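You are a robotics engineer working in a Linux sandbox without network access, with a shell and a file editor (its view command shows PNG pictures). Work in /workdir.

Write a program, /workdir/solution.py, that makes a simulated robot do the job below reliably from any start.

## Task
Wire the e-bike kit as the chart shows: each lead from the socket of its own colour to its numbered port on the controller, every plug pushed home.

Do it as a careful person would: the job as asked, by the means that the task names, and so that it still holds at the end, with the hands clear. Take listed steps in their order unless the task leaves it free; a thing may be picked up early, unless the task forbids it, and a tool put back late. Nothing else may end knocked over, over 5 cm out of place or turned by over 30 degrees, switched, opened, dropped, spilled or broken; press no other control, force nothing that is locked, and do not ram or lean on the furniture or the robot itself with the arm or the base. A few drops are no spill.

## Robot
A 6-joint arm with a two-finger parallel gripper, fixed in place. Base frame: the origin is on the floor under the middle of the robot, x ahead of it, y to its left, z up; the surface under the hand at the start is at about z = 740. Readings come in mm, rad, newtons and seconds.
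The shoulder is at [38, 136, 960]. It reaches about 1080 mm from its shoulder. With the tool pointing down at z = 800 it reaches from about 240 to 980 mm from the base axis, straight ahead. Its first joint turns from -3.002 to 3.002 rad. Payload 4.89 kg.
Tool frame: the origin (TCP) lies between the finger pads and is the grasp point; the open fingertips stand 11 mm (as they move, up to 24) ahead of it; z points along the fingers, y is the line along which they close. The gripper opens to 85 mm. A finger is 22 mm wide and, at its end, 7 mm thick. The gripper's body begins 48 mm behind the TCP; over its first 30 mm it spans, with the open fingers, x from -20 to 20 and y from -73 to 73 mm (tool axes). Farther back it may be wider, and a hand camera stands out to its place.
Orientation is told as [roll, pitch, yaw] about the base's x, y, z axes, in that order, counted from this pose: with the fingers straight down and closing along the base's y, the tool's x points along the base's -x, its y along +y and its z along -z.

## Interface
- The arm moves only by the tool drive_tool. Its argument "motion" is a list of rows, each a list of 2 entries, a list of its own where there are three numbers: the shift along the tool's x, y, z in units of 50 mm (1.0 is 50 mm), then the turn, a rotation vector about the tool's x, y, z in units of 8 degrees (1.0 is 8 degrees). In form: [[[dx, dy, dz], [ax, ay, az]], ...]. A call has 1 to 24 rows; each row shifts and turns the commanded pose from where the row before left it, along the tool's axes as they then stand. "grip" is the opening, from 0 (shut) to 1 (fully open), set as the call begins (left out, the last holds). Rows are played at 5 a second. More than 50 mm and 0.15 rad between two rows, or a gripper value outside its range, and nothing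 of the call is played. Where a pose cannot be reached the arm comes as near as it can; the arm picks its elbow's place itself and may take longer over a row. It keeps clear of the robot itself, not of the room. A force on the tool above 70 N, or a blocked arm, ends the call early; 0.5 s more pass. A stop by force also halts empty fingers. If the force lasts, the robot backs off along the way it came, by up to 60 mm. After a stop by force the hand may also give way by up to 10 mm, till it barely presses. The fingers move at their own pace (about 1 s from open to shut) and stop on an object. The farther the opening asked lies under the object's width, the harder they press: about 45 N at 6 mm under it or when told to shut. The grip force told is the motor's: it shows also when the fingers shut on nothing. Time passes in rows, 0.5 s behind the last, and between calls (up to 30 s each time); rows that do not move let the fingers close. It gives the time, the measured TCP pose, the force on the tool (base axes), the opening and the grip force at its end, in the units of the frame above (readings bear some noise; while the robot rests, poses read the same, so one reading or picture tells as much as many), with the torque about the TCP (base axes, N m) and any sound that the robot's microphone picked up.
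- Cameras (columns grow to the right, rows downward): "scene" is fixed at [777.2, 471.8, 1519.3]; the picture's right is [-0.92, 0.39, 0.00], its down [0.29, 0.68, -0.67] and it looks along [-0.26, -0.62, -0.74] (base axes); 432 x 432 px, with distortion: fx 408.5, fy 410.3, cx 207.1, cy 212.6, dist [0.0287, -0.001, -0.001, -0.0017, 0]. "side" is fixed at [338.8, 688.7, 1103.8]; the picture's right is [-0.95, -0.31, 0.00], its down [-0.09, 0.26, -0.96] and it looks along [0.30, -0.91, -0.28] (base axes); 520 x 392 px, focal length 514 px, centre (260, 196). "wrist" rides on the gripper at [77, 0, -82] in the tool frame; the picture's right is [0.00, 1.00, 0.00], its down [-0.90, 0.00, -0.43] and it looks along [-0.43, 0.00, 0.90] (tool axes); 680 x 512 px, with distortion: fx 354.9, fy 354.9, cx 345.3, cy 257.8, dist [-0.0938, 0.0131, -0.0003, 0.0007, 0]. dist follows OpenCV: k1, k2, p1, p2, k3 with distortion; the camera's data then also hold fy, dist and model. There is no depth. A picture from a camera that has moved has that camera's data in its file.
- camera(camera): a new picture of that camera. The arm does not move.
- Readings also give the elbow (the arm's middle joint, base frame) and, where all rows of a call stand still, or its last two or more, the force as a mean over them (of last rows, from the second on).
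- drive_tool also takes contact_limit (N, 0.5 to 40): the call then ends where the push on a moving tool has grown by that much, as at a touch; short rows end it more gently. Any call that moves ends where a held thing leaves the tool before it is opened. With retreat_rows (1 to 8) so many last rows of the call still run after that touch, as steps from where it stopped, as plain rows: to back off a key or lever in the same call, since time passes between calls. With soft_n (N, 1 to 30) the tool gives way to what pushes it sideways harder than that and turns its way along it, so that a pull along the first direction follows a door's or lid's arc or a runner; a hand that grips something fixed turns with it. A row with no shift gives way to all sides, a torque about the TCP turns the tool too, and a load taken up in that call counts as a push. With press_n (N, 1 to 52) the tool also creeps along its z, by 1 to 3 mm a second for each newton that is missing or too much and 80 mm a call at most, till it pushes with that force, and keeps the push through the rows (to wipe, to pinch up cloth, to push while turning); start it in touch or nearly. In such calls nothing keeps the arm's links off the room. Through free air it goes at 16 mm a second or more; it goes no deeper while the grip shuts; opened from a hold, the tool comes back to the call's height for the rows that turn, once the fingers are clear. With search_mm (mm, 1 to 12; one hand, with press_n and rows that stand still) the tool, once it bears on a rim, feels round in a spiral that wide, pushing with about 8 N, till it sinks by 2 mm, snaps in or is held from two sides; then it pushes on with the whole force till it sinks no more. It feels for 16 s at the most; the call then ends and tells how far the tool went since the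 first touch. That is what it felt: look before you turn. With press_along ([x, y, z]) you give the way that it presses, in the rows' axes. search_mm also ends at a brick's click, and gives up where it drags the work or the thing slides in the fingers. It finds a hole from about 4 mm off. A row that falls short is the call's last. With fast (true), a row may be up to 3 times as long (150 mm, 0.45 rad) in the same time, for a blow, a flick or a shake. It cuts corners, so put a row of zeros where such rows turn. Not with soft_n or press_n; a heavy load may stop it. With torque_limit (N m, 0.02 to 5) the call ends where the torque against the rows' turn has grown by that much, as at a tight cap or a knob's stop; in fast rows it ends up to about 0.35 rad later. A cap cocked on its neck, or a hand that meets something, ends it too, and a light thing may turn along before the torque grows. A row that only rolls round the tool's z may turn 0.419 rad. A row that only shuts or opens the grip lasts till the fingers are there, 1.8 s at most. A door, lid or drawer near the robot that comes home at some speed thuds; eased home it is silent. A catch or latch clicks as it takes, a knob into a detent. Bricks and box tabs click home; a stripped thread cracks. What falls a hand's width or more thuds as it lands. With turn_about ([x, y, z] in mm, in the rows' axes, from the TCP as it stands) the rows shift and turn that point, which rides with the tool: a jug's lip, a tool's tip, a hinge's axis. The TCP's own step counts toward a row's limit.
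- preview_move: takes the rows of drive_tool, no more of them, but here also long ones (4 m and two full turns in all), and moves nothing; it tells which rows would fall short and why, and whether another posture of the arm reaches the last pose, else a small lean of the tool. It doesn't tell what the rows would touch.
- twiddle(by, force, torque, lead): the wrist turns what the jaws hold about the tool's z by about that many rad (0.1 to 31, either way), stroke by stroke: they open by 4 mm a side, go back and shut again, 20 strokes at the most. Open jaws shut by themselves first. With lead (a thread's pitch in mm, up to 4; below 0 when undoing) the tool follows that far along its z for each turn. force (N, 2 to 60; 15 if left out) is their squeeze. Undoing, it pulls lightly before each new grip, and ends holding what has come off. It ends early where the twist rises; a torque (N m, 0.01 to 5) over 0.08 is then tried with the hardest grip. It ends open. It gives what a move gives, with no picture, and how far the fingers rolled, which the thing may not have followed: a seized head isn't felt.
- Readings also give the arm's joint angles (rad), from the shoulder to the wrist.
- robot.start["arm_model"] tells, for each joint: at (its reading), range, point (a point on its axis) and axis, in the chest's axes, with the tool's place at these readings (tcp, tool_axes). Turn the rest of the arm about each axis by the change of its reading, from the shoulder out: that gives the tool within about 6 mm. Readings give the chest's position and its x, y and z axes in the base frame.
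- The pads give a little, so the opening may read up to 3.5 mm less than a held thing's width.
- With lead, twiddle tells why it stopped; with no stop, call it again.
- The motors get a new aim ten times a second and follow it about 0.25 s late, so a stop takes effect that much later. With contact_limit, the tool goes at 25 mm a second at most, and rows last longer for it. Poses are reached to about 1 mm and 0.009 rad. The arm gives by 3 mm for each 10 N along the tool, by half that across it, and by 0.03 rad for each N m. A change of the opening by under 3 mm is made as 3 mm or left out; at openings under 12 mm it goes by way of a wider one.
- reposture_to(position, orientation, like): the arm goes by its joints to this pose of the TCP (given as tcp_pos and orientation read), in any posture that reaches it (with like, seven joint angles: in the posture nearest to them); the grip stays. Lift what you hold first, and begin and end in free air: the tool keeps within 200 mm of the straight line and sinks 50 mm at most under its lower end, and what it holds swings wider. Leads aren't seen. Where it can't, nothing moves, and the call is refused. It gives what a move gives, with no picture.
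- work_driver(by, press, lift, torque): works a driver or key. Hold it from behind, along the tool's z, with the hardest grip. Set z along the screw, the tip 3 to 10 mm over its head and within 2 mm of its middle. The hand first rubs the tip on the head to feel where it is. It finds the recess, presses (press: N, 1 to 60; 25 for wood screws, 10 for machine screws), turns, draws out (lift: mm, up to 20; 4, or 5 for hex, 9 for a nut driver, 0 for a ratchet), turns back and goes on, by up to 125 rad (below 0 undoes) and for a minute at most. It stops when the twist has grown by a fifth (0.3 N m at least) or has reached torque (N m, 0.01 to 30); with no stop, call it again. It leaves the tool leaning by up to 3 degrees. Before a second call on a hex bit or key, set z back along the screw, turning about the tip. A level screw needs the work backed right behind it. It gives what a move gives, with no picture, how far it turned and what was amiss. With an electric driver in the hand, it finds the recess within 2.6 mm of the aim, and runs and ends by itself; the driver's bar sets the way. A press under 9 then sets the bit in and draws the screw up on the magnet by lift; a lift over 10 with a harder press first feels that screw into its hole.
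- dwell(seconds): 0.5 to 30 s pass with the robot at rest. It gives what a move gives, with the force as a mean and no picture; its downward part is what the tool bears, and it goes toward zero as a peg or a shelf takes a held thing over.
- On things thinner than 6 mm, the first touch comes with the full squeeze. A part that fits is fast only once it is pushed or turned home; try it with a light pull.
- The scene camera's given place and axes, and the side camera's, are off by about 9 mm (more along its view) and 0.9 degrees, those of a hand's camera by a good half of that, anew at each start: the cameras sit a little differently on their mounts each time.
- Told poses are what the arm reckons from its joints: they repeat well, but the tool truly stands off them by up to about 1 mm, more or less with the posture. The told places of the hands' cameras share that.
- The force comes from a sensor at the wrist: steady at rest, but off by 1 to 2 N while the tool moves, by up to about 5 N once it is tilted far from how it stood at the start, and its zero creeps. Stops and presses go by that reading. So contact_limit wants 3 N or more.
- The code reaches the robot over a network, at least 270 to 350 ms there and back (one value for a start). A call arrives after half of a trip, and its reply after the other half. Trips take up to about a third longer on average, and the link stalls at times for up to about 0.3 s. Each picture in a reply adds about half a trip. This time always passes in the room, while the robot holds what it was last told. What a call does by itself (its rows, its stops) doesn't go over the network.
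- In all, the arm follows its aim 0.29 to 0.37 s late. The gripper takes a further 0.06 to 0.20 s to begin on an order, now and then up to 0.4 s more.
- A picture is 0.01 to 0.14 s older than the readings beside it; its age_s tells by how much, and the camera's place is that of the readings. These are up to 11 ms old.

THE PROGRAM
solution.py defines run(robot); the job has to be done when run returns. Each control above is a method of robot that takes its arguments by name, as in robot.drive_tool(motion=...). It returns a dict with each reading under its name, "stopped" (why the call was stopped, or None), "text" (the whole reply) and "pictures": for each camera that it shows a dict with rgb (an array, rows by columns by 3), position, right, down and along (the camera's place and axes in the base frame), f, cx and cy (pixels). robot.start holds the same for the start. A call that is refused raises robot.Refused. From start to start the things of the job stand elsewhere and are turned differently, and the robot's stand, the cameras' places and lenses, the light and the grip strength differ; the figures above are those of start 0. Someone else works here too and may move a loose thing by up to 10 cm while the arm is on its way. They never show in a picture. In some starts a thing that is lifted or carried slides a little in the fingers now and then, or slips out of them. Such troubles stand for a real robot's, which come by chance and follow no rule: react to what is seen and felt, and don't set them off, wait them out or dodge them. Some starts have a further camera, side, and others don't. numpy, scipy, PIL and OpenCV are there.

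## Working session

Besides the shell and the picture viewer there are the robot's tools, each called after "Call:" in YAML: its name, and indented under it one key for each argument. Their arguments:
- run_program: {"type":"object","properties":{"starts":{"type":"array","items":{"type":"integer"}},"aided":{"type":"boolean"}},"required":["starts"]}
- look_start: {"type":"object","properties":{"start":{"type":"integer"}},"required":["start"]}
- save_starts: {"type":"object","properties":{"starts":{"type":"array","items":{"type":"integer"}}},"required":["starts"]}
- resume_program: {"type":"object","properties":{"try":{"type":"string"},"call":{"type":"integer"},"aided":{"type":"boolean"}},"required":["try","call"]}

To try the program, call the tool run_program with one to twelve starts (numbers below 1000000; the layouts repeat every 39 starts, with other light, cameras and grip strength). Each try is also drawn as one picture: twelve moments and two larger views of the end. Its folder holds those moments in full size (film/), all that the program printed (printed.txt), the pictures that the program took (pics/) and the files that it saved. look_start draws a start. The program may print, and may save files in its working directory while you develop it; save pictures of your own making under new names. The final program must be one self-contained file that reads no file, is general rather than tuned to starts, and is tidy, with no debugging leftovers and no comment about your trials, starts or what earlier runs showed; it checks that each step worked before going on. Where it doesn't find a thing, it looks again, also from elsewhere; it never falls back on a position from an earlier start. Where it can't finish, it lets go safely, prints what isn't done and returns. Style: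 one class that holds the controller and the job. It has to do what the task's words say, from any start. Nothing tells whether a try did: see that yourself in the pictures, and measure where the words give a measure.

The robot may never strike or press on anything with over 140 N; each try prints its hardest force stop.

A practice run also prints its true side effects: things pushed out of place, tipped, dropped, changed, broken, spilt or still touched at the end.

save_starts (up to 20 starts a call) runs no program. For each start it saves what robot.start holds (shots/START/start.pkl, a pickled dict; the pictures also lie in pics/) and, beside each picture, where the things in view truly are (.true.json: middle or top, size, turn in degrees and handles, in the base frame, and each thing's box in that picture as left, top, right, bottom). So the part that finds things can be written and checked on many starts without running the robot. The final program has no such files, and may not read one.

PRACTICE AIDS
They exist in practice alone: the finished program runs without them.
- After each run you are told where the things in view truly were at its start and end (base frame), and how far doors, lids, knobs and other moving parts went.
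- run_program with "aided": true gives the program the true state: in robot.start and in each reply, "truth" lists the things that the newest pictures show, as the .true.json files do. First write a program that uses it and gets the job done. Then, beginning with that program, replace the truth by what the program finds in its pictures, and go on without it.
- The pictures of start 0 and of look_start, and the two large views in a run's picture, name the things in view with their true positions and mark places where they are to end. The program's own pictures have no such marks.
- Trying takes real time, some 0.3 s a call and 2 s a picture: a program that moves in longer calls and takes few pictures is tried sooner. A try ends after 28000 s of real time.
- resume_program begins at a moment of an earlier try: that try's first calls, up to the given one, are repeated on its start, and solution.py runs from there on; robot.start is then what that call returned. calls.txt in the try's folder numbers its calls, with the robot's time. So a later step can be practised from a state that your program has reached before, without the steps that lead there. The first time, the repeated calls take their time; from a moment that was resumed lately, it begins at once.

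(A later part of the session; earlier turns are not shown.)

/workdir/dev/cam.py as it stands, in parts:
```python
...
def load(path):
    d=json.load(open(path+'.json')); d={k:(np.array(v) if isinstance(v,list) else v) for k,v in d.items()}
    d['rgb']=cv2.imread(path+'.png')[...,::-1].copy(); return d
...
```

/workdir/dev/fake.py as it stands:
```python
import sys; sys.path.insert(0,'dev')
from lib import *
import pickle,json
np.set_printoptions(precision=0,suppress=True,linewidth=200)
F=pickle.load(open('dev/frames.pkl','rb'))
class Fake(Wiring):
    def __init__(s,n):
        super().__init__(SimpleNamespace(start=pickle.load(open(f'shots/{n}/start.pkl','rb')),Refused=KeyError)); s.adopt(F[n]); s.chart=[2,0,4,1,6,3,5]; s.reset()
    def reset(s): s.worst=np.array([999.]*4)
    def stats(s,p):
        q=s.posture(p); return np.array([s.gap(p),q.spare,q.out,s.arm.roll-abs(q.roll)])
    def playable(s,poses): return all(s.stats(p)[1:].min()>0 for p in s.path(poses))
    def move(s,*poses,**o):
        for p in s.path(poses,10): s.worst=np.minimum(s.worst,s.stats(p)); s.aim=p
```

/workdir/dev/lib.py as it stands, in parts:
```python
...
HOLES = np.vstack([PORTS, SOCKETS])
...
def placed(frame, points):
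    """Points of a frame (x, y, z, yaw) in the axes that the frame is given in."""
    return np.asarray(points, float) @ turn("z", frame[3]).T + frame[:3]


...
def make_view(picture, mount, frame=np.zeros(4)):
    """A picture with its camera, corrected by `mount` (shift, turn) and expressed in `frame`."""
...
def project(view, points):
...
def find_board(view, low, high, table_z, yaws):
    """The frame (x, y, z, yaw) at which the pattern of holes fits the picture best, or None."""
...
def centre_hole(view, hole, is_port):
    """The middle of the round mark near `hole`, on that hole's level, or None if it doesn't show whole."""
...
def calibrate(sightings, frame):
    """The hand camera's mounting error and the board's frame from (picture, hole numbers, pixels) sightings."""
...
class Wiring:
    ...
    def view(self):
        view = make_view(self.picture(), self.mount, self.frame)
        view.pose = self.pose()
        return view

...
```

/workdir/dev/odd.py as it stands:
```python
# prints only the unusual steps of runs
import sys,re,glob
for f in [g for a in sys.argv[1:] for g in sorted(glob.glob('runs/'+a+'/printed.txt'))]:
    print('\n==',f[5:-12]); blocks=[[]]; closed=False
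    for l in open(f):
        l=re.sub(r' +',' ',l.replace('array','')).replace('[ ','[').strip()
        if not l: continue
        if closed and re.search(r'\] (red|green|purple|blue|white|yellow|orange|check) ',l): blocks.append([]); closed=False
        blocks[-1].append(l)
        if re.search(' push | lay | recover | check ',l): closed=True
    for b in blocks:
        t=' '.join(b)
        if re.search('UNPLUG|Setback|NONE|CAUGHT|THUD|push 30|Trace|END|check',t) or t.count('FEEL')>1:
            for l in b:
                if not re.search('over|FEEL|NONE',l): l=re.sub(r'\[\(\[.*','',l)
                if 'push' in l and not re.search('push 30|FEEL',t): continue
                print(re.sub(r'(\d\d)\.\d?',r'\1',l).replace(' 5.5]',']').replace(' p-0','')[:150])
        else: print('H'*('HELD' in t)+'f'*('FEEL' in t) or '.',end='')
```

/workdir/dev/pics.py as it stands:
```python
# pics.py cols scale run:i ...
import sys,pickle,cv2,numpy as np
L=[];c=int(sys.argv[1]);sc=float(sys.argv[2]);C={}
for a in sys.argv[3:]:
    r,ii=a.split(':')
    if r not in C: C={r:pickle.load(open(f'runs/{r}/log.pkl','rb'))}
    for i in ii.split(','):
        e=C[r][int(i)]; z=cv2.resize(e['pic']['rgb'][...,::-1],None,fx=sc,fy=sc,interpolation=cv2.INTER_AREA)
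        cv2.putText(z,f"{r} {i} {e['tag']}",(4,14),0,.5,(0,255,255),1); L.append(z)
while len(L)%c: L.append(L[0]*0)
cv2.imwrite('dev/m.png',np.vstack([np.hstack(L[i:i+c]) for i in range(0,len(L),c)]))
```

View /workdir/dev/m.png

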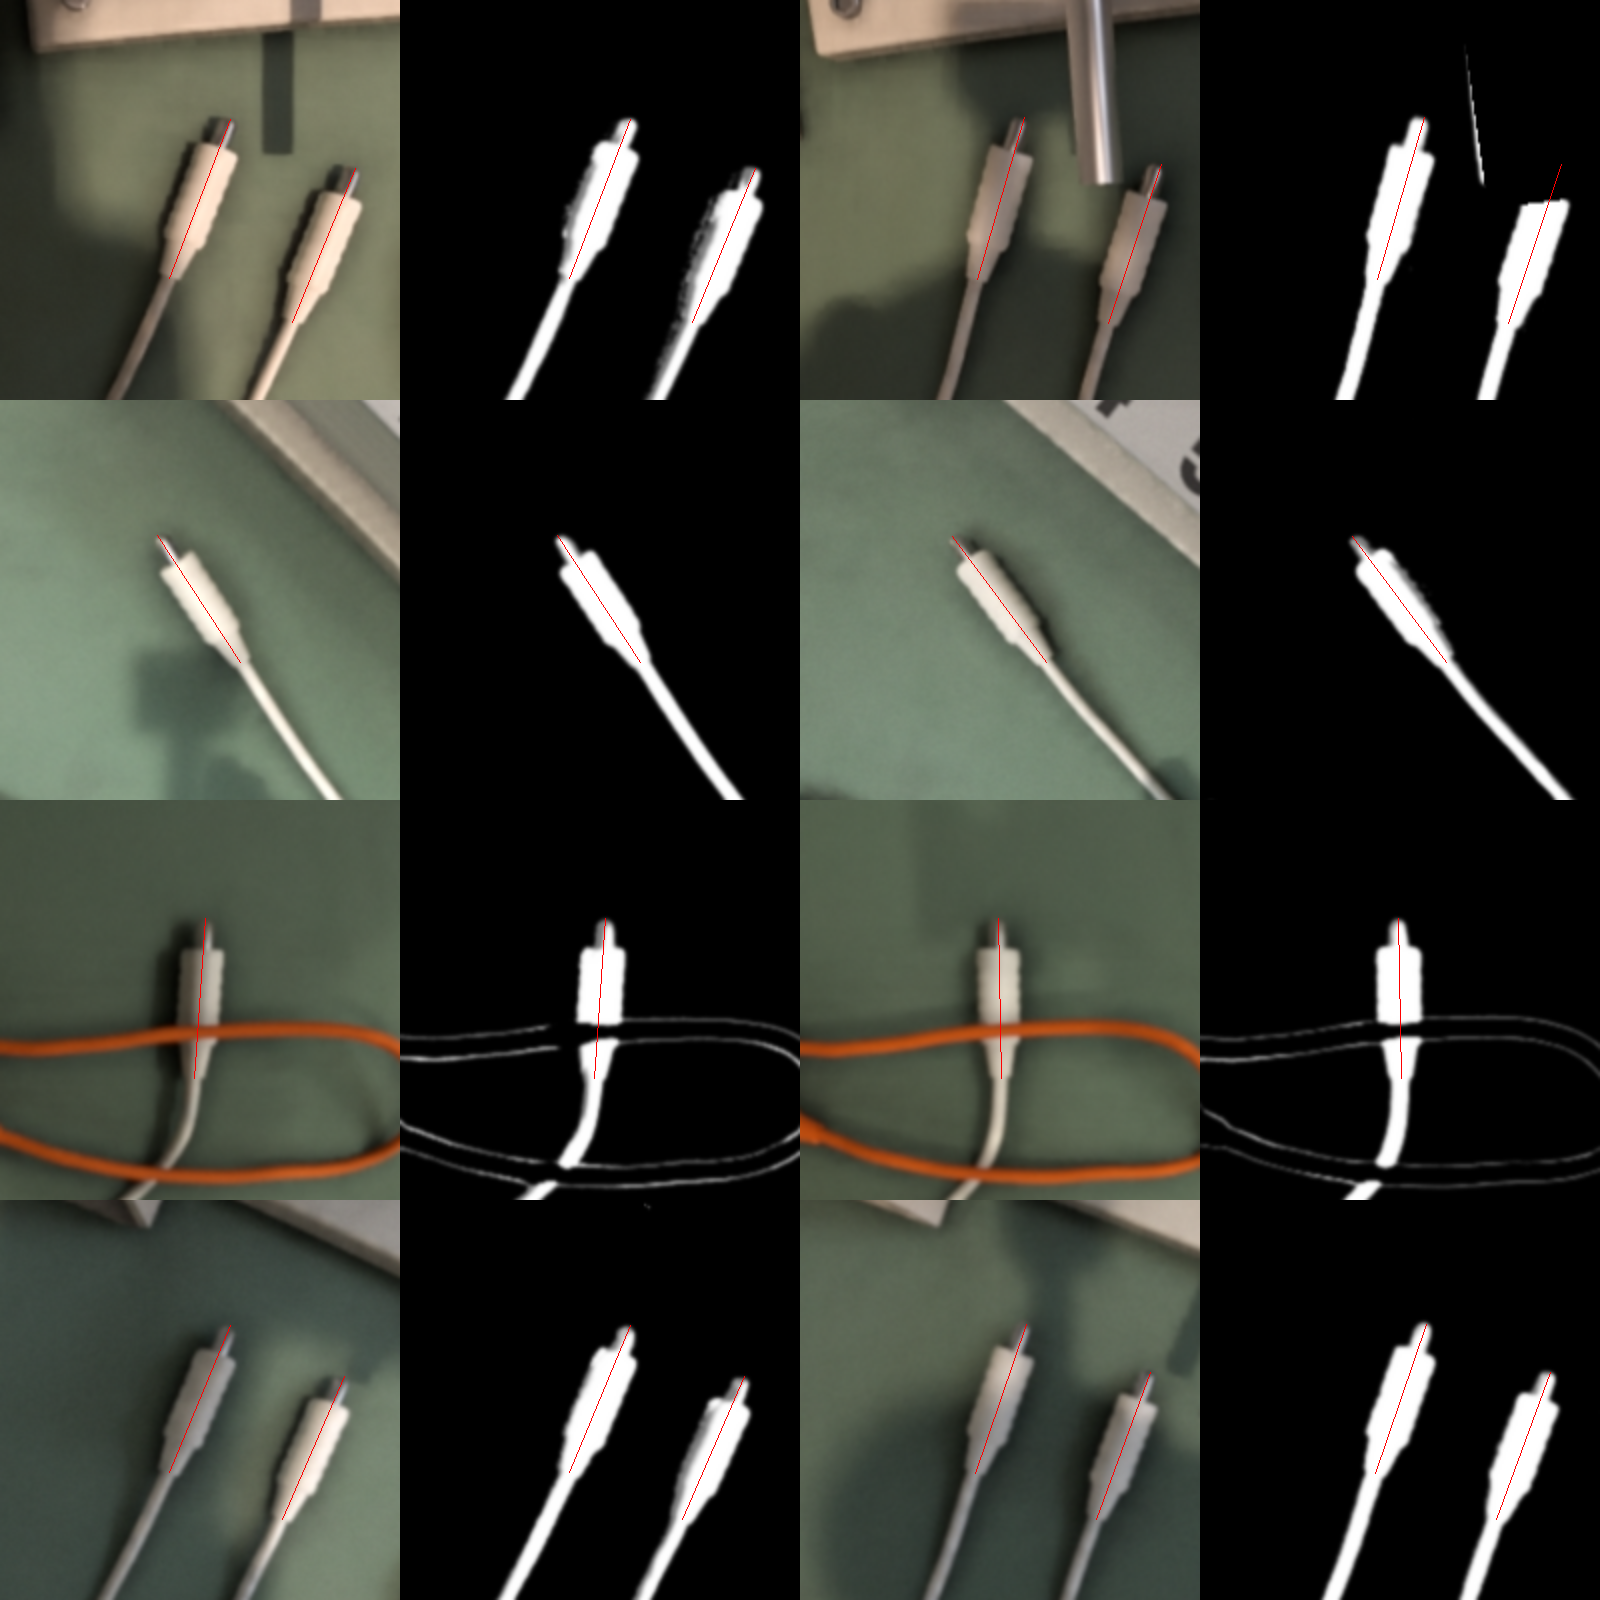

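Call:
run_program:
  starts: [396,787,1178,1570,1961,2352,2744,3135,3528,3919,4311,4703]
  aided: true

```text
start 396: the program ran to its end; ended at 1129 s after 484 calls; force stops 0; side effects: none; picture: runs/022_start396/film.png
truly, at the start (base frame, mm): red lead middle [540.0, -406.0, 743.0]; red plug middle [485.0, -326.0, 746.0], turned 23.0 degrees; red plug middle [522.0, -310.0, 746.0], turned 23.0 degrees; green lead middle [635.0, 279.0, 743.0]; green plug middle [631.0, 182.0, 746.0], turned 10.0 degrees; green plug middle [671.0, 189.0, 746.0], turned 11.0 degrees; purple lead middle [724.0, -490.0, 744.0]; purple plug middle [733.0, -396.0, 746.0], turned -107.0 degrees; purple plug middle [747.0, -397.0, 746.0], turned 70.0 degrees; blue lead middle [534.0, 243.0, 743.0]; blue plug middle [481.0, 161.0, 746.0], turned -20.0 degrees; blue plug middle [518.0, 147.0, 746.0], turned -20.0 degrees; white lead middle [874.0, 293.0, 743.0]; white plug middle [834.0, 209.0, 746.0], turned -14.0 degrees; white plug middle [855.0, 198.0, 746.0], turned -18.0 degrees; yellow lead middle [783.0, 259.0, 743.0]
truly, at the end (base frame, mm): red lead middle [621.0, 45.0, 849.0]; red plug middle [692.0, 76.0, 788.0], turned 105.0 degrees; red plug middle [587.0, -48.0, 800.0], turned -10.0 degrees; green lead middle [651.0, 53.0, 871.0]; green plug middle [587.0, 16.0, 800.0], turned 171.0 degrees; green plug middle [692.0, 24.0, 788.0], turned -75.0 degrees; purple lead middle [632.0, -29.0, 850.0]; purple plug middle [692.0, -27.0, 788.0], turned 137.0 degrees; purple plug middle [587.0, -112.0, 800.0], turned -9.0 degrees; blue lead middle [671.0, -15.0, 851.0]; blue plug middle [587.0, -16.0, 800.0], turned 171.0 degrees; blue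 plug middle [692.0, -79.0, 788.0], turned -98.0 degrees; white lead middle [640.0, -110.0, 852.0]; white plug middle [587.0, -176.0, 800.0], turned 171.0 degrees; white plug middle [692.0, -132.0, 788.0], turned -35.0 degrees; yellow lead middle [671.0, -108.0, 861.0]

start 787: the program ran to its end; ended at 966 s after 411 calls; force stops 0; side effects: none; picture: runs/022_start787/film.png
truly, at the start (base frame, mm): red lead middle [544.0, -376.0, 743.0]; red plug middle [482.0, -301.0, 746.0], turned 28.0 degrees; red plug middle [517.0, -282.0, 746.0], turned 28.0 degrees; green lead middle [645.0, 263.0, 743.0]; green plug middle [638.0, 166.0, 746.0], turned 8.0 degrees; green plug middle [677.0, 172.0, 746.0], turned 9.0 degrees; purple lead middle [761.0, -420.0, 743.0]; purple plug middle [768.0, -324.0, 746.0], turned -15.0 degrees; purple plug middle [807.0, -335.0, 746.0], turned -15.0 degrees; blue lead middle [438.0, 262.0, 743.0]; blue plug middle [447.0, 165.0, 746.0], turned 18.0 degrees; blue plug middle [485.0, 178.0, 746.0], turned 18.0 degrees; white lead middle [827.0, 279.0, 743.0]; white plug middle [866.0, 186.0, 746.0], turned 38.0 degrees; white plug middle [892.0, 213.0, 746.0], turned 28.0 degrees; yellow lead middle [809.0, 276.0, 746.0]
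truly, at the end (base frame, mm): red lead middle [619.0, 46.0, 846.0]; red plug middle [692.0, 76.0, 788.0], turned 119.0 degrees; red plug middle [587.0, -48.0, 800.0], turned -10.0 degrees; green lead middle [652.0, 52.0, 872.0]; green plug middle [587.0, 16.0, 800.0], turned 170.0 degrees; green plug middle [692.0, 24.0, 788.0], turned -79.0 degrees; purple lead middle [633.0, -31.0, 850.0]; purple plug middle [692.0, -28.0, 788.0], turned 138.0 degrees; purple plug middle [587.0, -112.0, 800.0], turned -10.0 degrees; blue lead middle [666.0, -35.0, 819.0]; blue plug middle [587.0, -16.0, 800.0], turned 170.0 degrees; blue plug middle [692.0, -80.0, 788.0], turned -99.0 degrees; white lead middle [631.0, -117.0, 841.0]; white plug middle [692.0, -132.0, 788.0], turned -94.0 degrees; white plug middle [587.0, -176.0, 800.0], turned -169.0 degrees; yellow lead middle [670.0, -109.0, 863.0]

start 1178: the program ran to its end; ended at 860 s after 383 calls; force stops 0; side effects: none; picture: runs/022_start1178/film.png
truly, at the start (base frame, mm): red lead middle [556.0, -483.0, 743.0]; red plug middle [510.0, -397.0, 746.0], turned 17.0 degrees; red plug middle [548.0, -386.0, 746.0], turned 17.0 degrees; green lead middle [681.0, 230.0, 743.0]; green plug middle [637.0, 143.0, 746.0], turned -14.0 degrees; green plug middle [676.0, 133.0, 746.0], turned -14.0 degrees; purple lead middle [787.0, -464.0, 743.0]; purple plug middle [760.0, -371.0, 746.0], turned 5.0 degrees; purple plug middle [800.0, -368.0, 746.0], turned 5.0 degrees; blue lead middle [483.0, 242.0, 743.0]; blue plug middle [484.0, 145.0, 746.0], turned 14.0 degrees; blue plug middle [523.0, 154.0, 746.0], turned 14.0 degrees; white lead middle [796.0, 252.0, 743.0]; white plug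 middle [800.0, 155.0, 746.0], turned 14.0 degrees; white plug middle [839.0, 164.0, 746.0], turned 15.0 degrees; yellow lead middle [741.0, 200.0, 743.0]
truly, at the end (base frame, mm): red lead middle [621.0, -5.0, 850.0]; red plug middle [692.0, 26.0, 788.0], turned 121.0 degrees; red plug middle [587.0, -98.0, 800.0], turned -10.0 degrees; green lead middle [651.0, 1.0, 874.0]; green plug middle [587.0, -34.0, 800.0], turned 170.0 degrees; green plug middle [692.0, -26.0, 788.0], turned -75.0 degrees; purple lead middle [633.0, -81.0, 852.0]; purple plug middle [692.0, -78.0, 788.0], turned 137.0 degrees; purple plug middle [587.0, -162.0, 800.0], turned -9.0 degrees; blue lead middle [670.0, -68.0, 858.0]; blue plug middle [587.0, -66.0, 800.0], turned 171.0 degrees; blue plug middle [692.0, -130.0, 788.0], turned -99.0 degrees; white lead middle [632.0, -169.0, 843.0]; white plug middle [692.0, -182.0, 788.0], turned -79.0 degrees; white plug middle [587.0, -226.0, 800.0], turned -169.0 degrees; yellow lead middle [671.0, -159.0, 862.0]

start 1570: the program ran to its end; ended at 905 s after 385 calls; force stops 0; side effects: none; picture: runs/022_start1570/film.png
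truly, at the start (base frame, mm): red lead middle [598.0, -552.0, 743.0]; red plug middle [555.0, -464.0, 746.0], turned 15.0 degrees; red plug middle [593.0, -454.0, 746.0], turned 15.0 degrees; green lead middle [644.0, 219.0, 743.0]; green plug middle [623.0, 124.0, 746.0], turned 0.0 degrees; green plug middle [663.0, 123.0, 746.0], turned 0.0 degrees; purple lead middle [807.0, -511.0, 743.0]; purple plug middle [766.0, -423.0, 746.0], turned 14.0 degrees; purple plug middle [805.0, -414.0, 746.0], turned 14.0 degrees; blue lead middle [552.0, 190.0, 743.0]; blue plug middle [484.0, 121.0, 746.0], turned -32.0 degrees; blue plug middle [518.0, 100.0, 746.0], turned -32.0 degrees; white lead middle [802.0, 209.0, 743.0]; white plug middle [800.0, 111.0, 746.0], turned 12.0 degrees; white plug middle [840.0, 119.0, 746.0], turned 12.0 degrees; yellow lead middle [710.0, 210.0, 743.0]
truly, at the end (base frame, mm): red lead middle [622.0, -55.0, 852.0]; red plug middle [692.0, -24.0, 788.0], turned 105.0 degrees; red plug middle [587.0, -148.0, 800.0], turned -9.0 degrees; green lead middle [650.0, -51.0, 875.0]; green plug middle [587.0, -84.0, 800.0], turned 171.0 degrees; green plug middle [692.0, -76.0, 788.0], turned -75.0 degrees; purple lead middle [655.0, -158.0, 805.0]; purple plug middle [587.0, -212.0, 800.0], turned 10.0 degrees; purple plug middle [692.0, -127.0, 788.0], turned 95.0 degrees; blue lead middle [665.0, -119.0, 867.0]; blue plug middle [587.0, -116.0, 800.0], turned 172.0 degrees; blue plug middle [692.0, -180.0, 788.0], turned -100.0 degrees; white lead middle [632.0, -217.0, 843.0]; white plug middle [692.0, -231.0, 788.0], turned -110.0 degrees; white plug middle [587.0, -276.0, 800.0], turned -169.0 degrees; yellow lead middle [668.0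, -208.0, 864.0]

start 1961: the program ran to its end; ended at 1213 s after 504 calls; force stops 0; side effects: none; picture: runs/022_start1961/film.png
truly, at the start (base frame, mm): red lead middle [658.0, -402.0, 744.0]; red plug middle [609.0, -313.0, 746.0], turned 22.0 degrees; red plug middle [641.0, -313.0, 746.0], turned -57.0 degrees; green lead middle [685.0, 316.0, 743.0]; green plug middle [675.0, 219.0, 746.0], turned 6.0 degrees; green plug middle [715.0, 223.0, 746.0], turned 7.0 degrees; purple lead middle [798.0, -387.0, 743.0]; purple plug middle [775.0, -293.0, 746.0], turned 3.0 degrees; purple plug middle [815.0, -292.0, 746.0], turned 3.0 degrees; blue lead middle [533.0, 246.0, 743.0]; blue plug middle [518.0, 150.0, 746.0], turned 4.0 degrees; blue plug middle [558.0, 153.0, 746.0], turned 4.0 degrees; white lead middle [846.0, 371.0, 743.0]; white plug middle [866.0, 276.0, 746.0], turned 24.0 degrees; white plug middle [903.0, 292.0, 746.0], turned 24.0 degrees; yellow lead middle [804.0, 309.0, 743.0]
truly, at the end (base frame, mm): red lead middle [679.0, 75.0, 829.0]; red plug middle [742.0, 127.0, 789.0], turned 15.0 degrees; red plug middle [637.0, 2.0, 800.0], turned 131.0 degrees; green lead middle [701.0, 100.0, 873.0]; green plug middle [637.0, 66.0, 800.0], turned 173.0 degrees; green plug middle [742.0, 73.0, 788.0], turned -76.0 degrees; purple lead middle [681.0, 21.0, 847.0]; purple plug middle [742.0, 22.0, 788.0], turned 146.0 degrees; purple plug middle [638.0, -62.0, 800.0], turned -9.0 degrees; blue lead middle [722.0, 35.0, 843.0]; blue plug middle [637.0, 34.0, 800.0], turned 171.0 degrees; blue plug middle [742.0, -30.0, 788.0], turned -98.0 degrees; white lead middle [682.0, -68.0, 841.0]; white plug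 middle [742.0, -82.0, 788.0], turned -98.0 degrees; white plug middle [638.0, -126.0, 801.0], turned -168.0 degrees; yellow lead middle [720.0, -58.0, 862.0]

start 2352: the program ran to its end; ended at 1017 s after 439 calls; force stops 0; side effects: none; picture: runs/022_start2352/film.png
truly, at the start (base frame, mm): red lead middle [518.0, -480.0, 743.0]; red plug middle [448.0, -407.0, 746.0], turned 38.0 degrees; red plug middle [483.0, -395.0, 746.0], turned 36.0 degrees; green lead middle [584.0, 203.0, 743.0]; green plug middle [578.0, 106.0, 746.0], turned 9.0 degrees; green plug middle [618.0, 112.0, 746.0], turned 9.0 degrees; purple lead middle [687.0, -529.0, 743.0]; purple plug middle [705.0, -434.0, 746.0], turned -22.0 degrees; purple plug middle [742.0, -449.0, 746.0], turned -22.0 degrees; blue lead middle [451.0, 186.0, 743.0]; blue plug middle [410.0, 98.0, 746.0], turned -12.0 degrees; blue plug middle [449.0, 89.0, 746.0], turned -12.0 degrees; white lead middle [814.0, 188.0, 743.0]; white plug middle [744.0, 121.0, 746.0], turned -34.0 degrees; white plug middle [777.0, 98.0, 746.0], turned -34.0 degrees; yellow lead middle [681.0, 218.0, 743.0]
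truly, at the end (base frame, mm): red lead middle [569.0, -54.0, 847.0]; red plug middle [642.0, -24.0, 788.0], turned 119.0 degrees; red plug middle [537.0, -148.0, 800.0], turned -9.0 degrees; green lead middle [601.0, -48.0, 872.0]; green plug middle [537.0, -84.0, 800.0], turned 171.0 degrees; green plug middle [642.0, -76.0, 788.0], turned -74.0 degrees; purple lead middle [583.0, -129.0, 849.0]; purple plug middle [642.0, -128.0, 788.0], turned 125.0 degrees; purple plug middle [538.0, -212.0, 800.0], turned -9.0 degrees; blue lead middle [623.0, -115.0, 847.0]; blue plug middle [538.0, -116.0, 801.0], turned 171.0 degrees; blue plug middle [642.0, -179.0, 788.0], turned -98.0 degrees; white lead middle [581.0, -217.0, 835.0]; white plug middle [642.0, -232.0, 788.0], turned -89.0 degrees; white plug middle [537.0, -276.0, 800.0], turned -169.0 degrees; yellow lead middle [619.0, -211.0, 866.0]

start 2744: the program ran to its end; ended at 934 s after 407 calls; force stops 0; side effects: none; picture: runs/022_start2744/film.png
truly, at the start (base frame, mm): red lead middle [573.0, -370.0, 746.0]; red plug middle [515.0, -293.0, 746.0], turned 27.0 degrees; red plug middle [551.0, -275.0, 746.0], turned 27.0 degrees; green lead middle [667.0, 267.0, 743.0]; green plug middle [686.0, 172.0, 746.0], turned 24.0 degrees; green plug middle [723.0, 188.0, 746.0], turned 24.0 degrees; purple lead middle [822.0, -471.0, 743.0]; purple plug middle [784.0, -382.0, 746.0], turned 12.0 degrees; purple plug middle [824.0, -374.0, 746.0], turned 12.0 degrees; blue lead middle [497.0, 178.0, 743.0]; blue plug middle [478.0, 83.0, 746.0], turned 1.0 degrees; blue plug middle [518.0, 84.0, 746.0], turned 1.0 degrees; white lead middle [907.0, 286.0, 743.0]; white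 plug middle [844.0, 212.0, 746.0], turned -28.0 degrees; white plug middle [879.0, 193.0, 746.0], turned -28.0 degrees; yellow lead middle [807.0, 232.0, 743.0]
truly, at the end (base frame, mm): red lead middle [672.0, -1.0, 849.0]; red plug middle [742.0, 26.0, 788.0], turned 113.0 degrees; red plug middle [637.0, -98.0, 800.0], turned -13.0 degrees; green lead middle [701.0, 1.0, 873.0]; green plug middle [637.0, -34.0, 800.0], turned 170.0 degrees; green plug middle [742.0, -26.0, 788.0], turned -75.0 degrees; purple lead middle [682.0, -79.0, 849.0]; purple plug middle [742.0, -78.0, 788.0], turned 124.0 degrees; purple plug middle [637.0, -162.0, 800.0], turned -10.0 degrees; blue lead middle [721.0, -66.0, 846.0]; blue plug middle [637.0, -66.0, 800.0], turned 171.0 degrees; blue plug middle [742.0, -130.0, 788.0], turned -99.0 degrees; white lead middle [685.0, -167.0, 847.0]; white plug middle [742.0, -181.0, 788.0], turned -92.0 degrees; white plug middle [637.0, -226.0, 800.0], turned -169.0 degrees; yellow lead middle [718.0, -158.0, 865.0]

start 3135: the program ran to its end; ended at 864 s after 381 calls; force stops 0; side effects: none; picture: runs/022_start3135/film.png
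truly, at the start (base frame, mm): red lead middle [433.0, -277.0, 743.0]; red plug middle [426.0, -180.0, 746.0], turned -7.0 degrees; red plug middle [466.0, -186.0, 746.0], turned -7.0 degrees; green lead middle [687.0, 369.0, 743.0]; green plug middle [636.0, 286.0, 746.0], turned -21.0 degrees; green plug middle [673.0, 272.0, 746.0], turned -19.0 degrees; purple lead middle [812.0, -371.0, 743.0]; purple plug middle [789.0, -277.0, 746.0], turned 3.0 degrees; purple plug middle [829.0, -275.0, 746.0], turned 3.0 degrees; blue lead middle [424.0, 260.0, 743.0]; blue plug middle [422.0, 163.0, 746.0], turned 11.0 degrees; blue plug middle [461.0, 170.0, 746.0], turned 11.0 degrees; white lead middle [863.0, 358.0, 743.0]; white plug middle [815.0, 273.0, 746.0], turned -17.0 degrees; white plug middle [853.0, 261.0, 746.0], turned -17.0 degrees; yellow lead middle [736.0, 316.0, 743.0]
truly, at the end (base frame, mm): red lead middle [619.0, 96.0, 847.0]; red plug middle [692.0, 126.0, 788.0], turned 120.0 degrees; red plug middle [587.0, 2.0, 800.0], turned -10.0 degrees; green lead middle [650.0, 102.0, 873.0]; green plug middle [587.0, 66.0, 800.0], turned 171.0 degrees; green plug middle [692.0, 74.0, 788.0], turned -72.0 degrees; purple lead middle [632.0, 21.0, 849.0]; purple plug middle [692.0, 22.0, 788.0], turned 128.0 degrees; purple plug middle [587.0, -62.0, 800.0], turned -9.0 degrees; blue lead middle [671.0, 35.0, 845.0]; blue plug middle [587.0, 34.0, 800.0], turned 171.0 degrees; blue plug middle [692.0, -29.0, 788.0], turned -99.0 degrees; white lead middle [630.0, -67.0, 840.0]; white plug middle [692.0, -81.0, 788.0], turned -104.0 degrees; white plug middle [587.0, -126.0, 800.0], turned -169.0 degrees; yellow lead middle [669.0, -59.0, 865.0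]

start 3528: the program ran to its end; ended at 37 s after 19 calls; force stops 0; side effects: none; picture: runs/022_start3528/film.png
truly, at the start (base frame, mm): red lead middle [557.0, -560.0, 743.0]; red plug middle [538.0, -465.0, 746.0], turned 0.0 degrees; red plug middle [578.0, -465.0, 746.0], turned 0.0 degrees; green lead middle [700.0, 171.0, 743.0]; green plug middle [680.0, 76.0, 746.0], turned 0.0 degrees; green plug middle [720.0, 76.0, 746.0], turned 1.0 degrees; purple lead middle [798.0, -531.0, 743.0]; purple plug middle [824.0, -438.0, 746.0], turned -27.0 degrees; purple plug middle [860.0, -456.0, 746.0], turned -27.0 degrees; blue lead middle [603.0, 187.0, 743.0]; blue plug middle [576.0, 94.0, 746.0], turned -3.0 degrees; blue plug middle [616.0, 91.0, 746.0], turned -3.0 degrees; white lead middle [936.0, 159.0, 743.0]; white plug middle [861.0, 97.0, 746.0], turned -39.0 degrees; white plug middle [892.0, 72.0, 746.0], turned -38.0 degrees; yellow lead middle [811.0, 211.0, 743.0]
truly, at the end (base frame, mm): red lead middle [557.0, -560.0, 743.0]; red plug middle [538.0, -465.0, 746.0], turned 0.0 degrees; red plug middle [578.0, -465.0, 746.0], turned 0.0 degrees; green lead middle [700.0, 171.0, 743.0]; green plug middle [680.0, 76.0, 746.0], turned 0.0 degrees; green plug middle [720.0, 76.0, 746.0], turned 1.0 degrees; purple lead middle [798.0, -531.0, 743.0]; purple plug middle [824.0, -438.0, 746.0], turned -27.0 degrees; blue lead middle [603.0, 187.0, 743.0]; blue plug middle [576.0, 94.0, 746.0], turned -3.0 degrees; blue plug middle [616.0, 91.0, 746.0], turned -3.0 degrees; white lead middle [936.0, 159.0, 743.0]; white plug middle [861.0, 97.0, 746.0], turned -39.0 degrees; white plug middle [892.0, 72.0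, 746.0], turned -38.0 degrees; yellow lead middle [811.0, 211.0, 743.0]; yellow plug middle [769.0, 123.0, 746.0], turned -13.0 degrees

start 3919: the program ran to its end; ended at 1087 s after 453 calls; force stops 0; side effects: none; picture: runs/022_start3919/film.png
truly, at the start (base frame, mm): red lead middle [690.0, -461.0, 743.0]; red plug middle [698.0, -364.0, 746.0], turned -16.0 degrees; red plug middle [736.0, -376.0, 746.0], turned -16.0 degrees; green lead middle [795.0, 283.0, 743.0]; green plug middle [779.0, 187.0, 746.0], turned 3.0 degrees; green plug middle [819.0, 189.0, 746.0], turned 3.0 degrees; purple lead middle [905.0, -442.0, 743.0]; purple plug middle [867.0, -353.0, 746.0], turned 12.0 degrees; purple plug middle [906.0, -345.0, 746.0], turned 12.0 degrees; blue lead middle [629.0, 285.0, 743.0]; blue plug middle [659.0, 193.0, 746.0], turned 31.0 degrees; blue plug middle [694.0, 213.0, 746.0], turned 31.0 degrees; white lead middle [1003.0, 316.0, 743.0]; white plug middle [939.0, 243.0, 746.0], turned -28.0 degrees; white plug middle [974.0, 223.0, 746.0], turned -28.0 degrees; yellow lead middle [910.0, 255.0, 743.0]
truly, at the end (base frame, mm): red lead middle [768.0, 46.0, 845.0]; red plug middle [842.0, 76.0, 788.0], turned 121.0 degrees; red plug middle [737.0, -48.0, 800.0], turned -9.0 degrees; green lead middle [801.0, 53.0, 871.0]; green plug middle [737.0, 16.0, 800.0], turned 171.0 degrees; green plug middle [842.0, 24.0, 788.0], turned -74.0 degrees; purple lead middle [782.0, -29.0, 848.0]; purple plug middle [842.0, -28.0, 788.0], turned 125.0 degrees; purple plug middle [737.0, -112.0, 800.0], turned -9.0 degrees; blue lead middle [822.0, -16.0, 842.0]; blue plug middle [737.0, -16.0, 800.0], turned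 171.0 degrees; blue plug middle [842.0, -79.0, 788.0], turned -98.0 degrees; white lead middle [785.0, -117.0, 847.0]; white plug middle [842.0, -132.0, 788.0], turned -88.0 degrees; white plug middle [738.0, -176.0, 800.0], turned -169.0 degrees; yellow lead middle [815.0, -108.0, 867.0]

start 4311: the program ran to its end; ended at 919 s after 402 calls; force stops 0; side effects: none; picture: runs/022_start4311/film.png
truly, at the start (base frame, mm): red lead middle [551.0, -533.0, 743.0]; red plug middle [503.0, -448.0, 746.0], turned 18.0 degrees; red plug middle [541.0, -436.0, 746.0], turned 18.0 degrees; green lead middle [622.0, 204.0, 743.0]; green plug middle [633.0, 107.0, 746.0], turned 18.0 degrees; green plug middle [671.0, 120.0, 746.0], turned 19.0 degrees; purple lead middle [802.0, -559.0, 743.0]; purple plug middle [753.0, -476.0, 746.0], turned 20.0 degrees; purple plug middle [790.0, -463.0, 746.0], turned 20.0 degrees; blue lead middle [499.0, 122.0, 743.0]; blue plug middle [446.0, 41.0, 746.0], turned -21.0 degrees; blue plug middle [483.0, 27.0, 746.0], turned -21.0 degrees; white lead middle [800.0, 163.0, 743.0]; white plug middle [813.0, 66.0, 746.0], turned 20.0 degrees; white plug middle [850.0, 79.0, 746.0], turned 20.0 degrees; yellow lead middle [692.0, 194.0, 743.0]
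truly, at the end (base frame, mm): red lead middle [620.0, -54.0, 848.0]; red plug middle [692.0, -24.0, 788.0], turned 121.0 degrees; red plug middle [588.0, -148.0, 800.0], turned -10.0 degrees; green lead middle [651.0, -46.0, 871.0]; green plug middle [587.0, -84.0, 800.0], turned 171.0 degrees; green plug middle [692.0, -76.0, 788.0], turned -77.0 degrees; purple lead middle [633.0, -129.0, 849.0]; purple plug middle [692.0, -128.0, 788.0], turned 124.0 degrees; purple plug middle [588.0, -212.0, 800.0], turned -9.0 degrees; blue lead middle [672.0, -119.0, 843.0]; blue plug middle [587.0, -116.0, 800.0], turned 170.0 degrees; blue plug middle [692.0, -180.0, 788.0], turned -100.0 degrees; white lead middle [631.0, -218.0, 841.0]; white plug middle [692.0, -232.0, 788.0], turned -115.0 degrees; white plug middle [587.0, -276.0, 800.0], turned -169.0 degrees; yellow lead middle [669.0, -210.0, 866.0]

start 4703: the program ran to its end; ended at 1139 s after 464 calls; force stops 0; side effects: none; picture: runs/022_start4703/film.png
truly, at the start (base frame, mm): red lead middle [572.0, -296.0, 743.0]; red plug middle [616.0, -209.0, 746.0], turned -38.0 degrees; red plug middle [647.0, -234.0, 746.0], turned -38.0 degrees; green lead middle [816.0, 264.0, 743.0]; green plug middle [781.0, 174.0, 746.0], turned -10.0 degrees; green plug middle [819.0, 166.0, 746.0], turned -7.0 degrees; purple lead middle [939.0, -413.0, 743.0]; purple plug middle [874.0, -342.0, 746.0], turned 31.0 degrees; purple plug middle [909.0, -321.0, 746.0], turned 31.0 degrees; blue lead middle [696.0, 306.0, 743.0]; blue plug middle [699.0, 209.0, 746.0], turned 15.0 degrees; blue plug middle [738.0, 219.0, 746.0], turned 15.0 degrees; white lead middle [991.0, 279.0, 743.0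]; white plug middle [1013.0, 184.0, 746.0], turned 26.0 degrees; white plug middle [1050.0, 201.0, 746.0], turned 26.0 degrees; yellow lead middle [890.0, 318.0, 743.0]
truly, at the end (base frame, mm): red lead middle [769.0, 46.0, 847.0]; red plug middle [842.0, 76.0, 788.0], turned 124.0 degrees; red plug middle [737.0, -48.0, 800.0], turned -9.0 degrees; green lead middle [802.0, 50.0, 873.0]; green plug middle [737.0, 16.0, 800.0], turned 170.0 degrees; green plug middle [842.0, 24.0, 788.0], turned -75.0 degrees; purple lead middle [782.0, -30.0, 849.0]; purple plug middle [842.0, -28.0, 788.0], turned 126.0 degrees; purple plug middle [737.0, -112.0, 800.0], turned -9.0 degrees; blue lead middle [822.0, -16.0, 847.0]; blue plug middle [737.0, -16.0, 800.0], turned 171.0 degrees; blue plug middle [842.0, -80.0, 788.0], turned -99.0 degrees; white lead middle [791.0, -108.0, 849.0]; white plug middle [737.0, -176.0, 800.0], turned 171.0 degrees; white plug middle [842.0, -132.0, 788.0], turned -33.0 degrees; yellow lead middle [822.0, -105.0, 845.0]
```

```bash
cd /workdir; python3 dev/odd.py '022_*' | cut -c1-170; python3 -c "
import pickle;print(len(pickle.load(open('runs/022_start3528/log.pkl','rb'))))"; python3 dev/pics.py 3 0.8 022_start3528:0,1,2,3,4,5
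```

```text
== 022_start1178
..............[860 p54] check 14
All seven leads are wired.
[860 p54] END 14

== 022_start1570
........[528 p33] white NONE [([215, 290, 5], 90), ([255, 298, 5], 90)]
[543 p36] white [214 290] h-79 s0.86 c1 [254 297] h-79 s0.84 c-1 22 
[561 p36] held [251 313 72 280 55 -0.2] [8.5 0. 42] 34 11 c -1
[580 p37] over 6 190 [([-115, -21, 11], 64), ([0, -97, 77], 2)]
.....[904 p55] check 14
All seven leads are wired.
[904 p55] END 14

== 022_start1961
H[131 p15] red [-12 -273] h124 s0.95 c1 [21 0] [-26 -289] h155 s0.94 c-1 [0 21] 18 
Setback: the fingers met something beside the plug.
[143 p16] recover [-17 -266 32 123 0.2 0.2] 19
H[214 p20] red [-92 -185] h-61 s0.85 c-1 [-236 -160 5.8] h-130 p-13 s0.95 c1 [0 1] 21 
[232 p20] held [-226 -147 72 230 60 0.4] [10 0. 40] 43 11 c 1
[250 p21] over 2 170 [([-74, -21, 16], 49), ([-1, 32, 79], 12)]
[255 p21] push 16 True depth 1.5 [-0.2 0.2] [-1.4, -0.4, 2.7] False 
[267 p21] FEEL 2.5 [1.8 -2.4 2.6] it sank and bears agai [([-75, -19, 17], 49), ([-3, 34, 67], 7)]
[267 p21] STOPTEXT stopped in row 5: it sank and bears again, or is held from two sides; the commanded pose is now the measured one {'still': 4, 'pres
[270 p21] push 21 True depth 7.0 [-0.4 -0.4] [-0.1, -0.6, 2.9] False 
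[273 p21] push 26 True depth 7.4 [-0.9 -0.4] [-0.3, -0.3, 2.9] False 
[276 p21] push 30 True depth 8.2 [-0.6 -0.4] [-0.9, -0.5, 3.2] False 
Setback: the plug did not go home.
[276 p22] recover [-22 37 74 170 -45 -0.2] 11
[278 p22] lay [-125 -60]
.f...f..[806 p48] white NONE [([234, 303, 6], 90), ([271, 318, 6], 90)]
[828 p51] white [270 320] h-67 s0.78 c-1 [234 304] h-67 s0.77 c1 19 
[844 p51] held [265 334 73 292 55 0.1] [8.4 0. 42 ] 34 11 c -1
[862 p52] over 6 190 [([-130, -35, 11], 67), ([0, -98, 75], 1)]
[867 p52] push 16 True depth -0.4 [-1.4 1.2] [-2.6, 1.4, 2.9] False 
[876 p52] FEEL 2.5 [0.4 -2.2 5.1] it sank and bears agai [([-109, -38, 12], 65), ([-2, -94, 65], 4)]
[878 p52] push 21 True depth 9.2 [0.5 -1.2] [-0.9, -1.1, 2.1] True 
[881 p52] push 21 True depth 9.1 [0.6 -1.3] [-0.4, -1.7, 2.7] False 
..f.f[1212 p70] check 14
All seven leads are wired.
[1212 p70] END 14

== 022_start2352
......ff....H.[896 p52] orange [-70 -9.8 18 ] h6 p80 s0.68 c1 11
[917 p52] held [-59 -10 90 -5. -25 -4.8] [14 0. 47] 35 12 c -1
[918 p52] stop [-53 -22 124 -4.9 -10 -3.6] aim [102 -171 88 260 -35 0. ] 0.0 [0.4, 0.6, -0.4]
Setback: stopped in row 3: the held thing left the tool; the commanded pose is now the measured one.
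[918 p53] recover [-53 -22 124 -4.9 -10 -3.6] 0.0
.[1017 p61] check 14
All seven leads are wired.
[1017 p61] END 14

== 022_start2744
H..............[934 p58] check 14
All seven leads are wired.
[934 p58] END 14

== 022_start3135
..............[864 p54] check 14
All seven leads are wired.
[864 p54] END 14

== 022_start3528
Setback: the board's holes cannot be measured.
Not done: no lead is wired.
[36 p6] END 0

== 022_start3919
....H....H....H..[1087 p60] check 14
All seven leads are wired.
[1087 p60] END 14

== 022_start396
....H....[599 p37] white [268 277] h-109 s0.86 c-1 [247 288] h-104 s0.85 c1 22 
Setback: the fingers met something beside the plug.
[611 p38] recover [270 290 32 263 47 0.4] 22
[632 p40] white [268 277] h-110 s0.87 c-1 [243 289] h-106 s0.86 c1 21 
Setback: the fingers met something beside the plug.
[644 p41] recover [269 293 25 274 54 -0.2] 26
HH......[1128 p68] check 14
All seven leads are wired.
[1128 p68] END 14

== 022_start4311
....H..........[918 p56] check 14
All seven leads are wired.
[918 p56] END 14

== 022_start4703
....H....H[663 p39] white [-108 2.9] h80 s0.86 c1 [-117 25] h54 s0.85 c-1 [0 19] 22 
Setback: the fingers met something beside the plug.
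[675 p40] recover [-109 0.9 34 80 0.1 -0.2] 19
..H....[1138 p63] check 14
All seven leads are wired.
[1138 p63] END 14

== 022_start787
........H......[966 p58] check 14
All seven leads are wired.
[966 p58] END 14
6
```

View /workdir/dev/m.png

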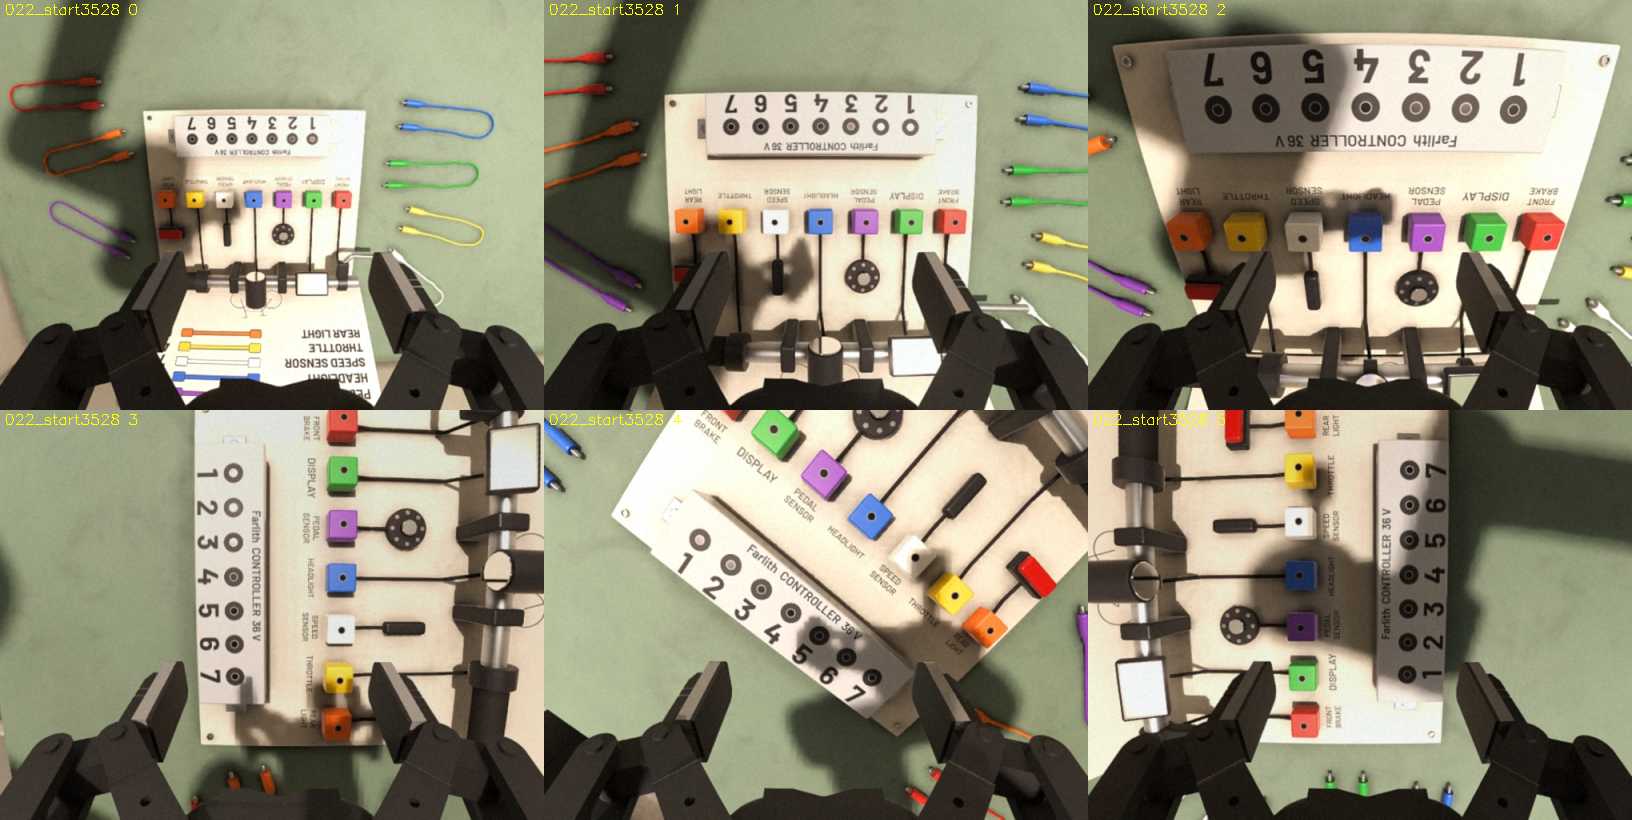

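```bash
cd /workdir && cat > dev/t_cal.py <<'E'
from fake import *
import glob
np.set_printoptions(precision=1,suppress=True,linewidth=200)
for f in [g for a in sys.argv[1:] for g in sorted(glob.glob('runs/'+a))]:
    L=pickle.load(open(f+'/log.pkl','rb')); mount=np.zeros(6); view=make_view(L[0]['pic'],mount)
    frame=find_board(view, view.eye[:2] - [270, 460], view.eye[:2] + [390, 460], 740, np.arange(-40, 41)); print(f,frame); S=[]
    for e in L[1:6]:
        picture=e['pic']; view=make_view(picture,mount)
        near = find_board(view, frame[:2] - [140, 240], frame[:2] + [240, 240], frame[2], frame[3] + np.arange(-2, 2.1, 0.5)); found={}
        if near is not None:
            found = {i: centre_hole(view, hole, i < 7) for i, hole in enumerate(placed(near, HOLES))}
            found = {i: hole for i, hole in found.items() if hole is not None}
            if len(found) > 4: S.append((picture, list(found), project(view, np.array(list(found.values())))))
        miss=0
        if len(S)>1: mount,frame,miss=calibrate(S,frame)
        print('  ',near,list(found),mount[:3],np.degrees(mount[3:]),frame,round(miss,2))
E
python3 dev/t_cal.py 022_start3528 022_start1961
```

```text
runs/022_start3528 [ 633.5 -179.3  740.     0. ]
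   [ 635.5 -179.3  740.     0. ] [0, 1, 2, 3, 4, 5, 6, 8, 9, 11] [0. 0. 0.] [0. 0. 0.] [ 633.5 -179.3  740.     0. ] 0
   [ 635.1 -273.2  740.    -2. ] [0, 1, 2, 10, 11] [   0.  -143.1    5.2] [ -0.1 -28.1  -0. ] [ 486.7 -325.9  735.1   -8.2] 14.95
   None [] [  0.   41.1 252.6] [ -1.2 -22.4  78.6] [ 702.7 -183.7  485.8  -82. ] 12.7
   [ 586.2 -164.5  485.8  -83. ] [0, 1, 2, 3, 4, 8, 9, 10] [ 39.8   1.7 225.2] [ -0.3 -25.3  75.4] [ 645.9 -155.   512.9  280.3] 10.38
   [ 676.9 -156.   512.9  281.3] [1, 2, 3, 4, 11, 12] [ 66.2  -9.4 227.5] [ -4.4 -26.3  65.7] [ 643.7 -160.   512.1  288.4] 13.87
runs/022_start1961 [641.1 -30.  740.    1. ]
   [642.9 -28.  740.    0.5] [0, 1, 2, 3, 4, 5, 6, 7, 8, 9, 11] [0. 0. 0.] [0. 0. 0.] [641.1 -30.  740.    1. ] 0
   [643.4 -29.  740.    0.5] [0, 1, 2, 3, 4, 5, 7, 8, 9, 10, 11] [ -0.   -4.1 -10.1] [ 0.1 -0.3 -0.2] [637.2 -30.  740.1   0.6] 0.15
   [637.4 -30.  740.1   0.1] [0, 1, 2, 3, 4, 5, 6, 7, 8, 9, 10, 11, 12, 13] [-0.5 -3.4 -9.9] [ 0.1 -0.3 -0.3] [637.9 -30.6 740.1   0.7] 0.17
   [637.3 -30.6 740.1   0.2] [0, 1, 2, 3, 4, 5, 6, 8, 9, 10, 11, 12, 13] [ -0.6  -3.  -10.2] [ 0.1 -0.3 -0.5] [638.  -30.9 740.5   1. ] 0.26
   [637.6 -29.9 740.5   1. ] [0, 1, 2, 3, 4, 5, 6, 7, 8, 9, 10, 11, 12, 13] [-0.7 -3.8 -9.5] [-0.  -0.2 -0.7] [638.  -31.1 739.9   1.1] 0.29
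```

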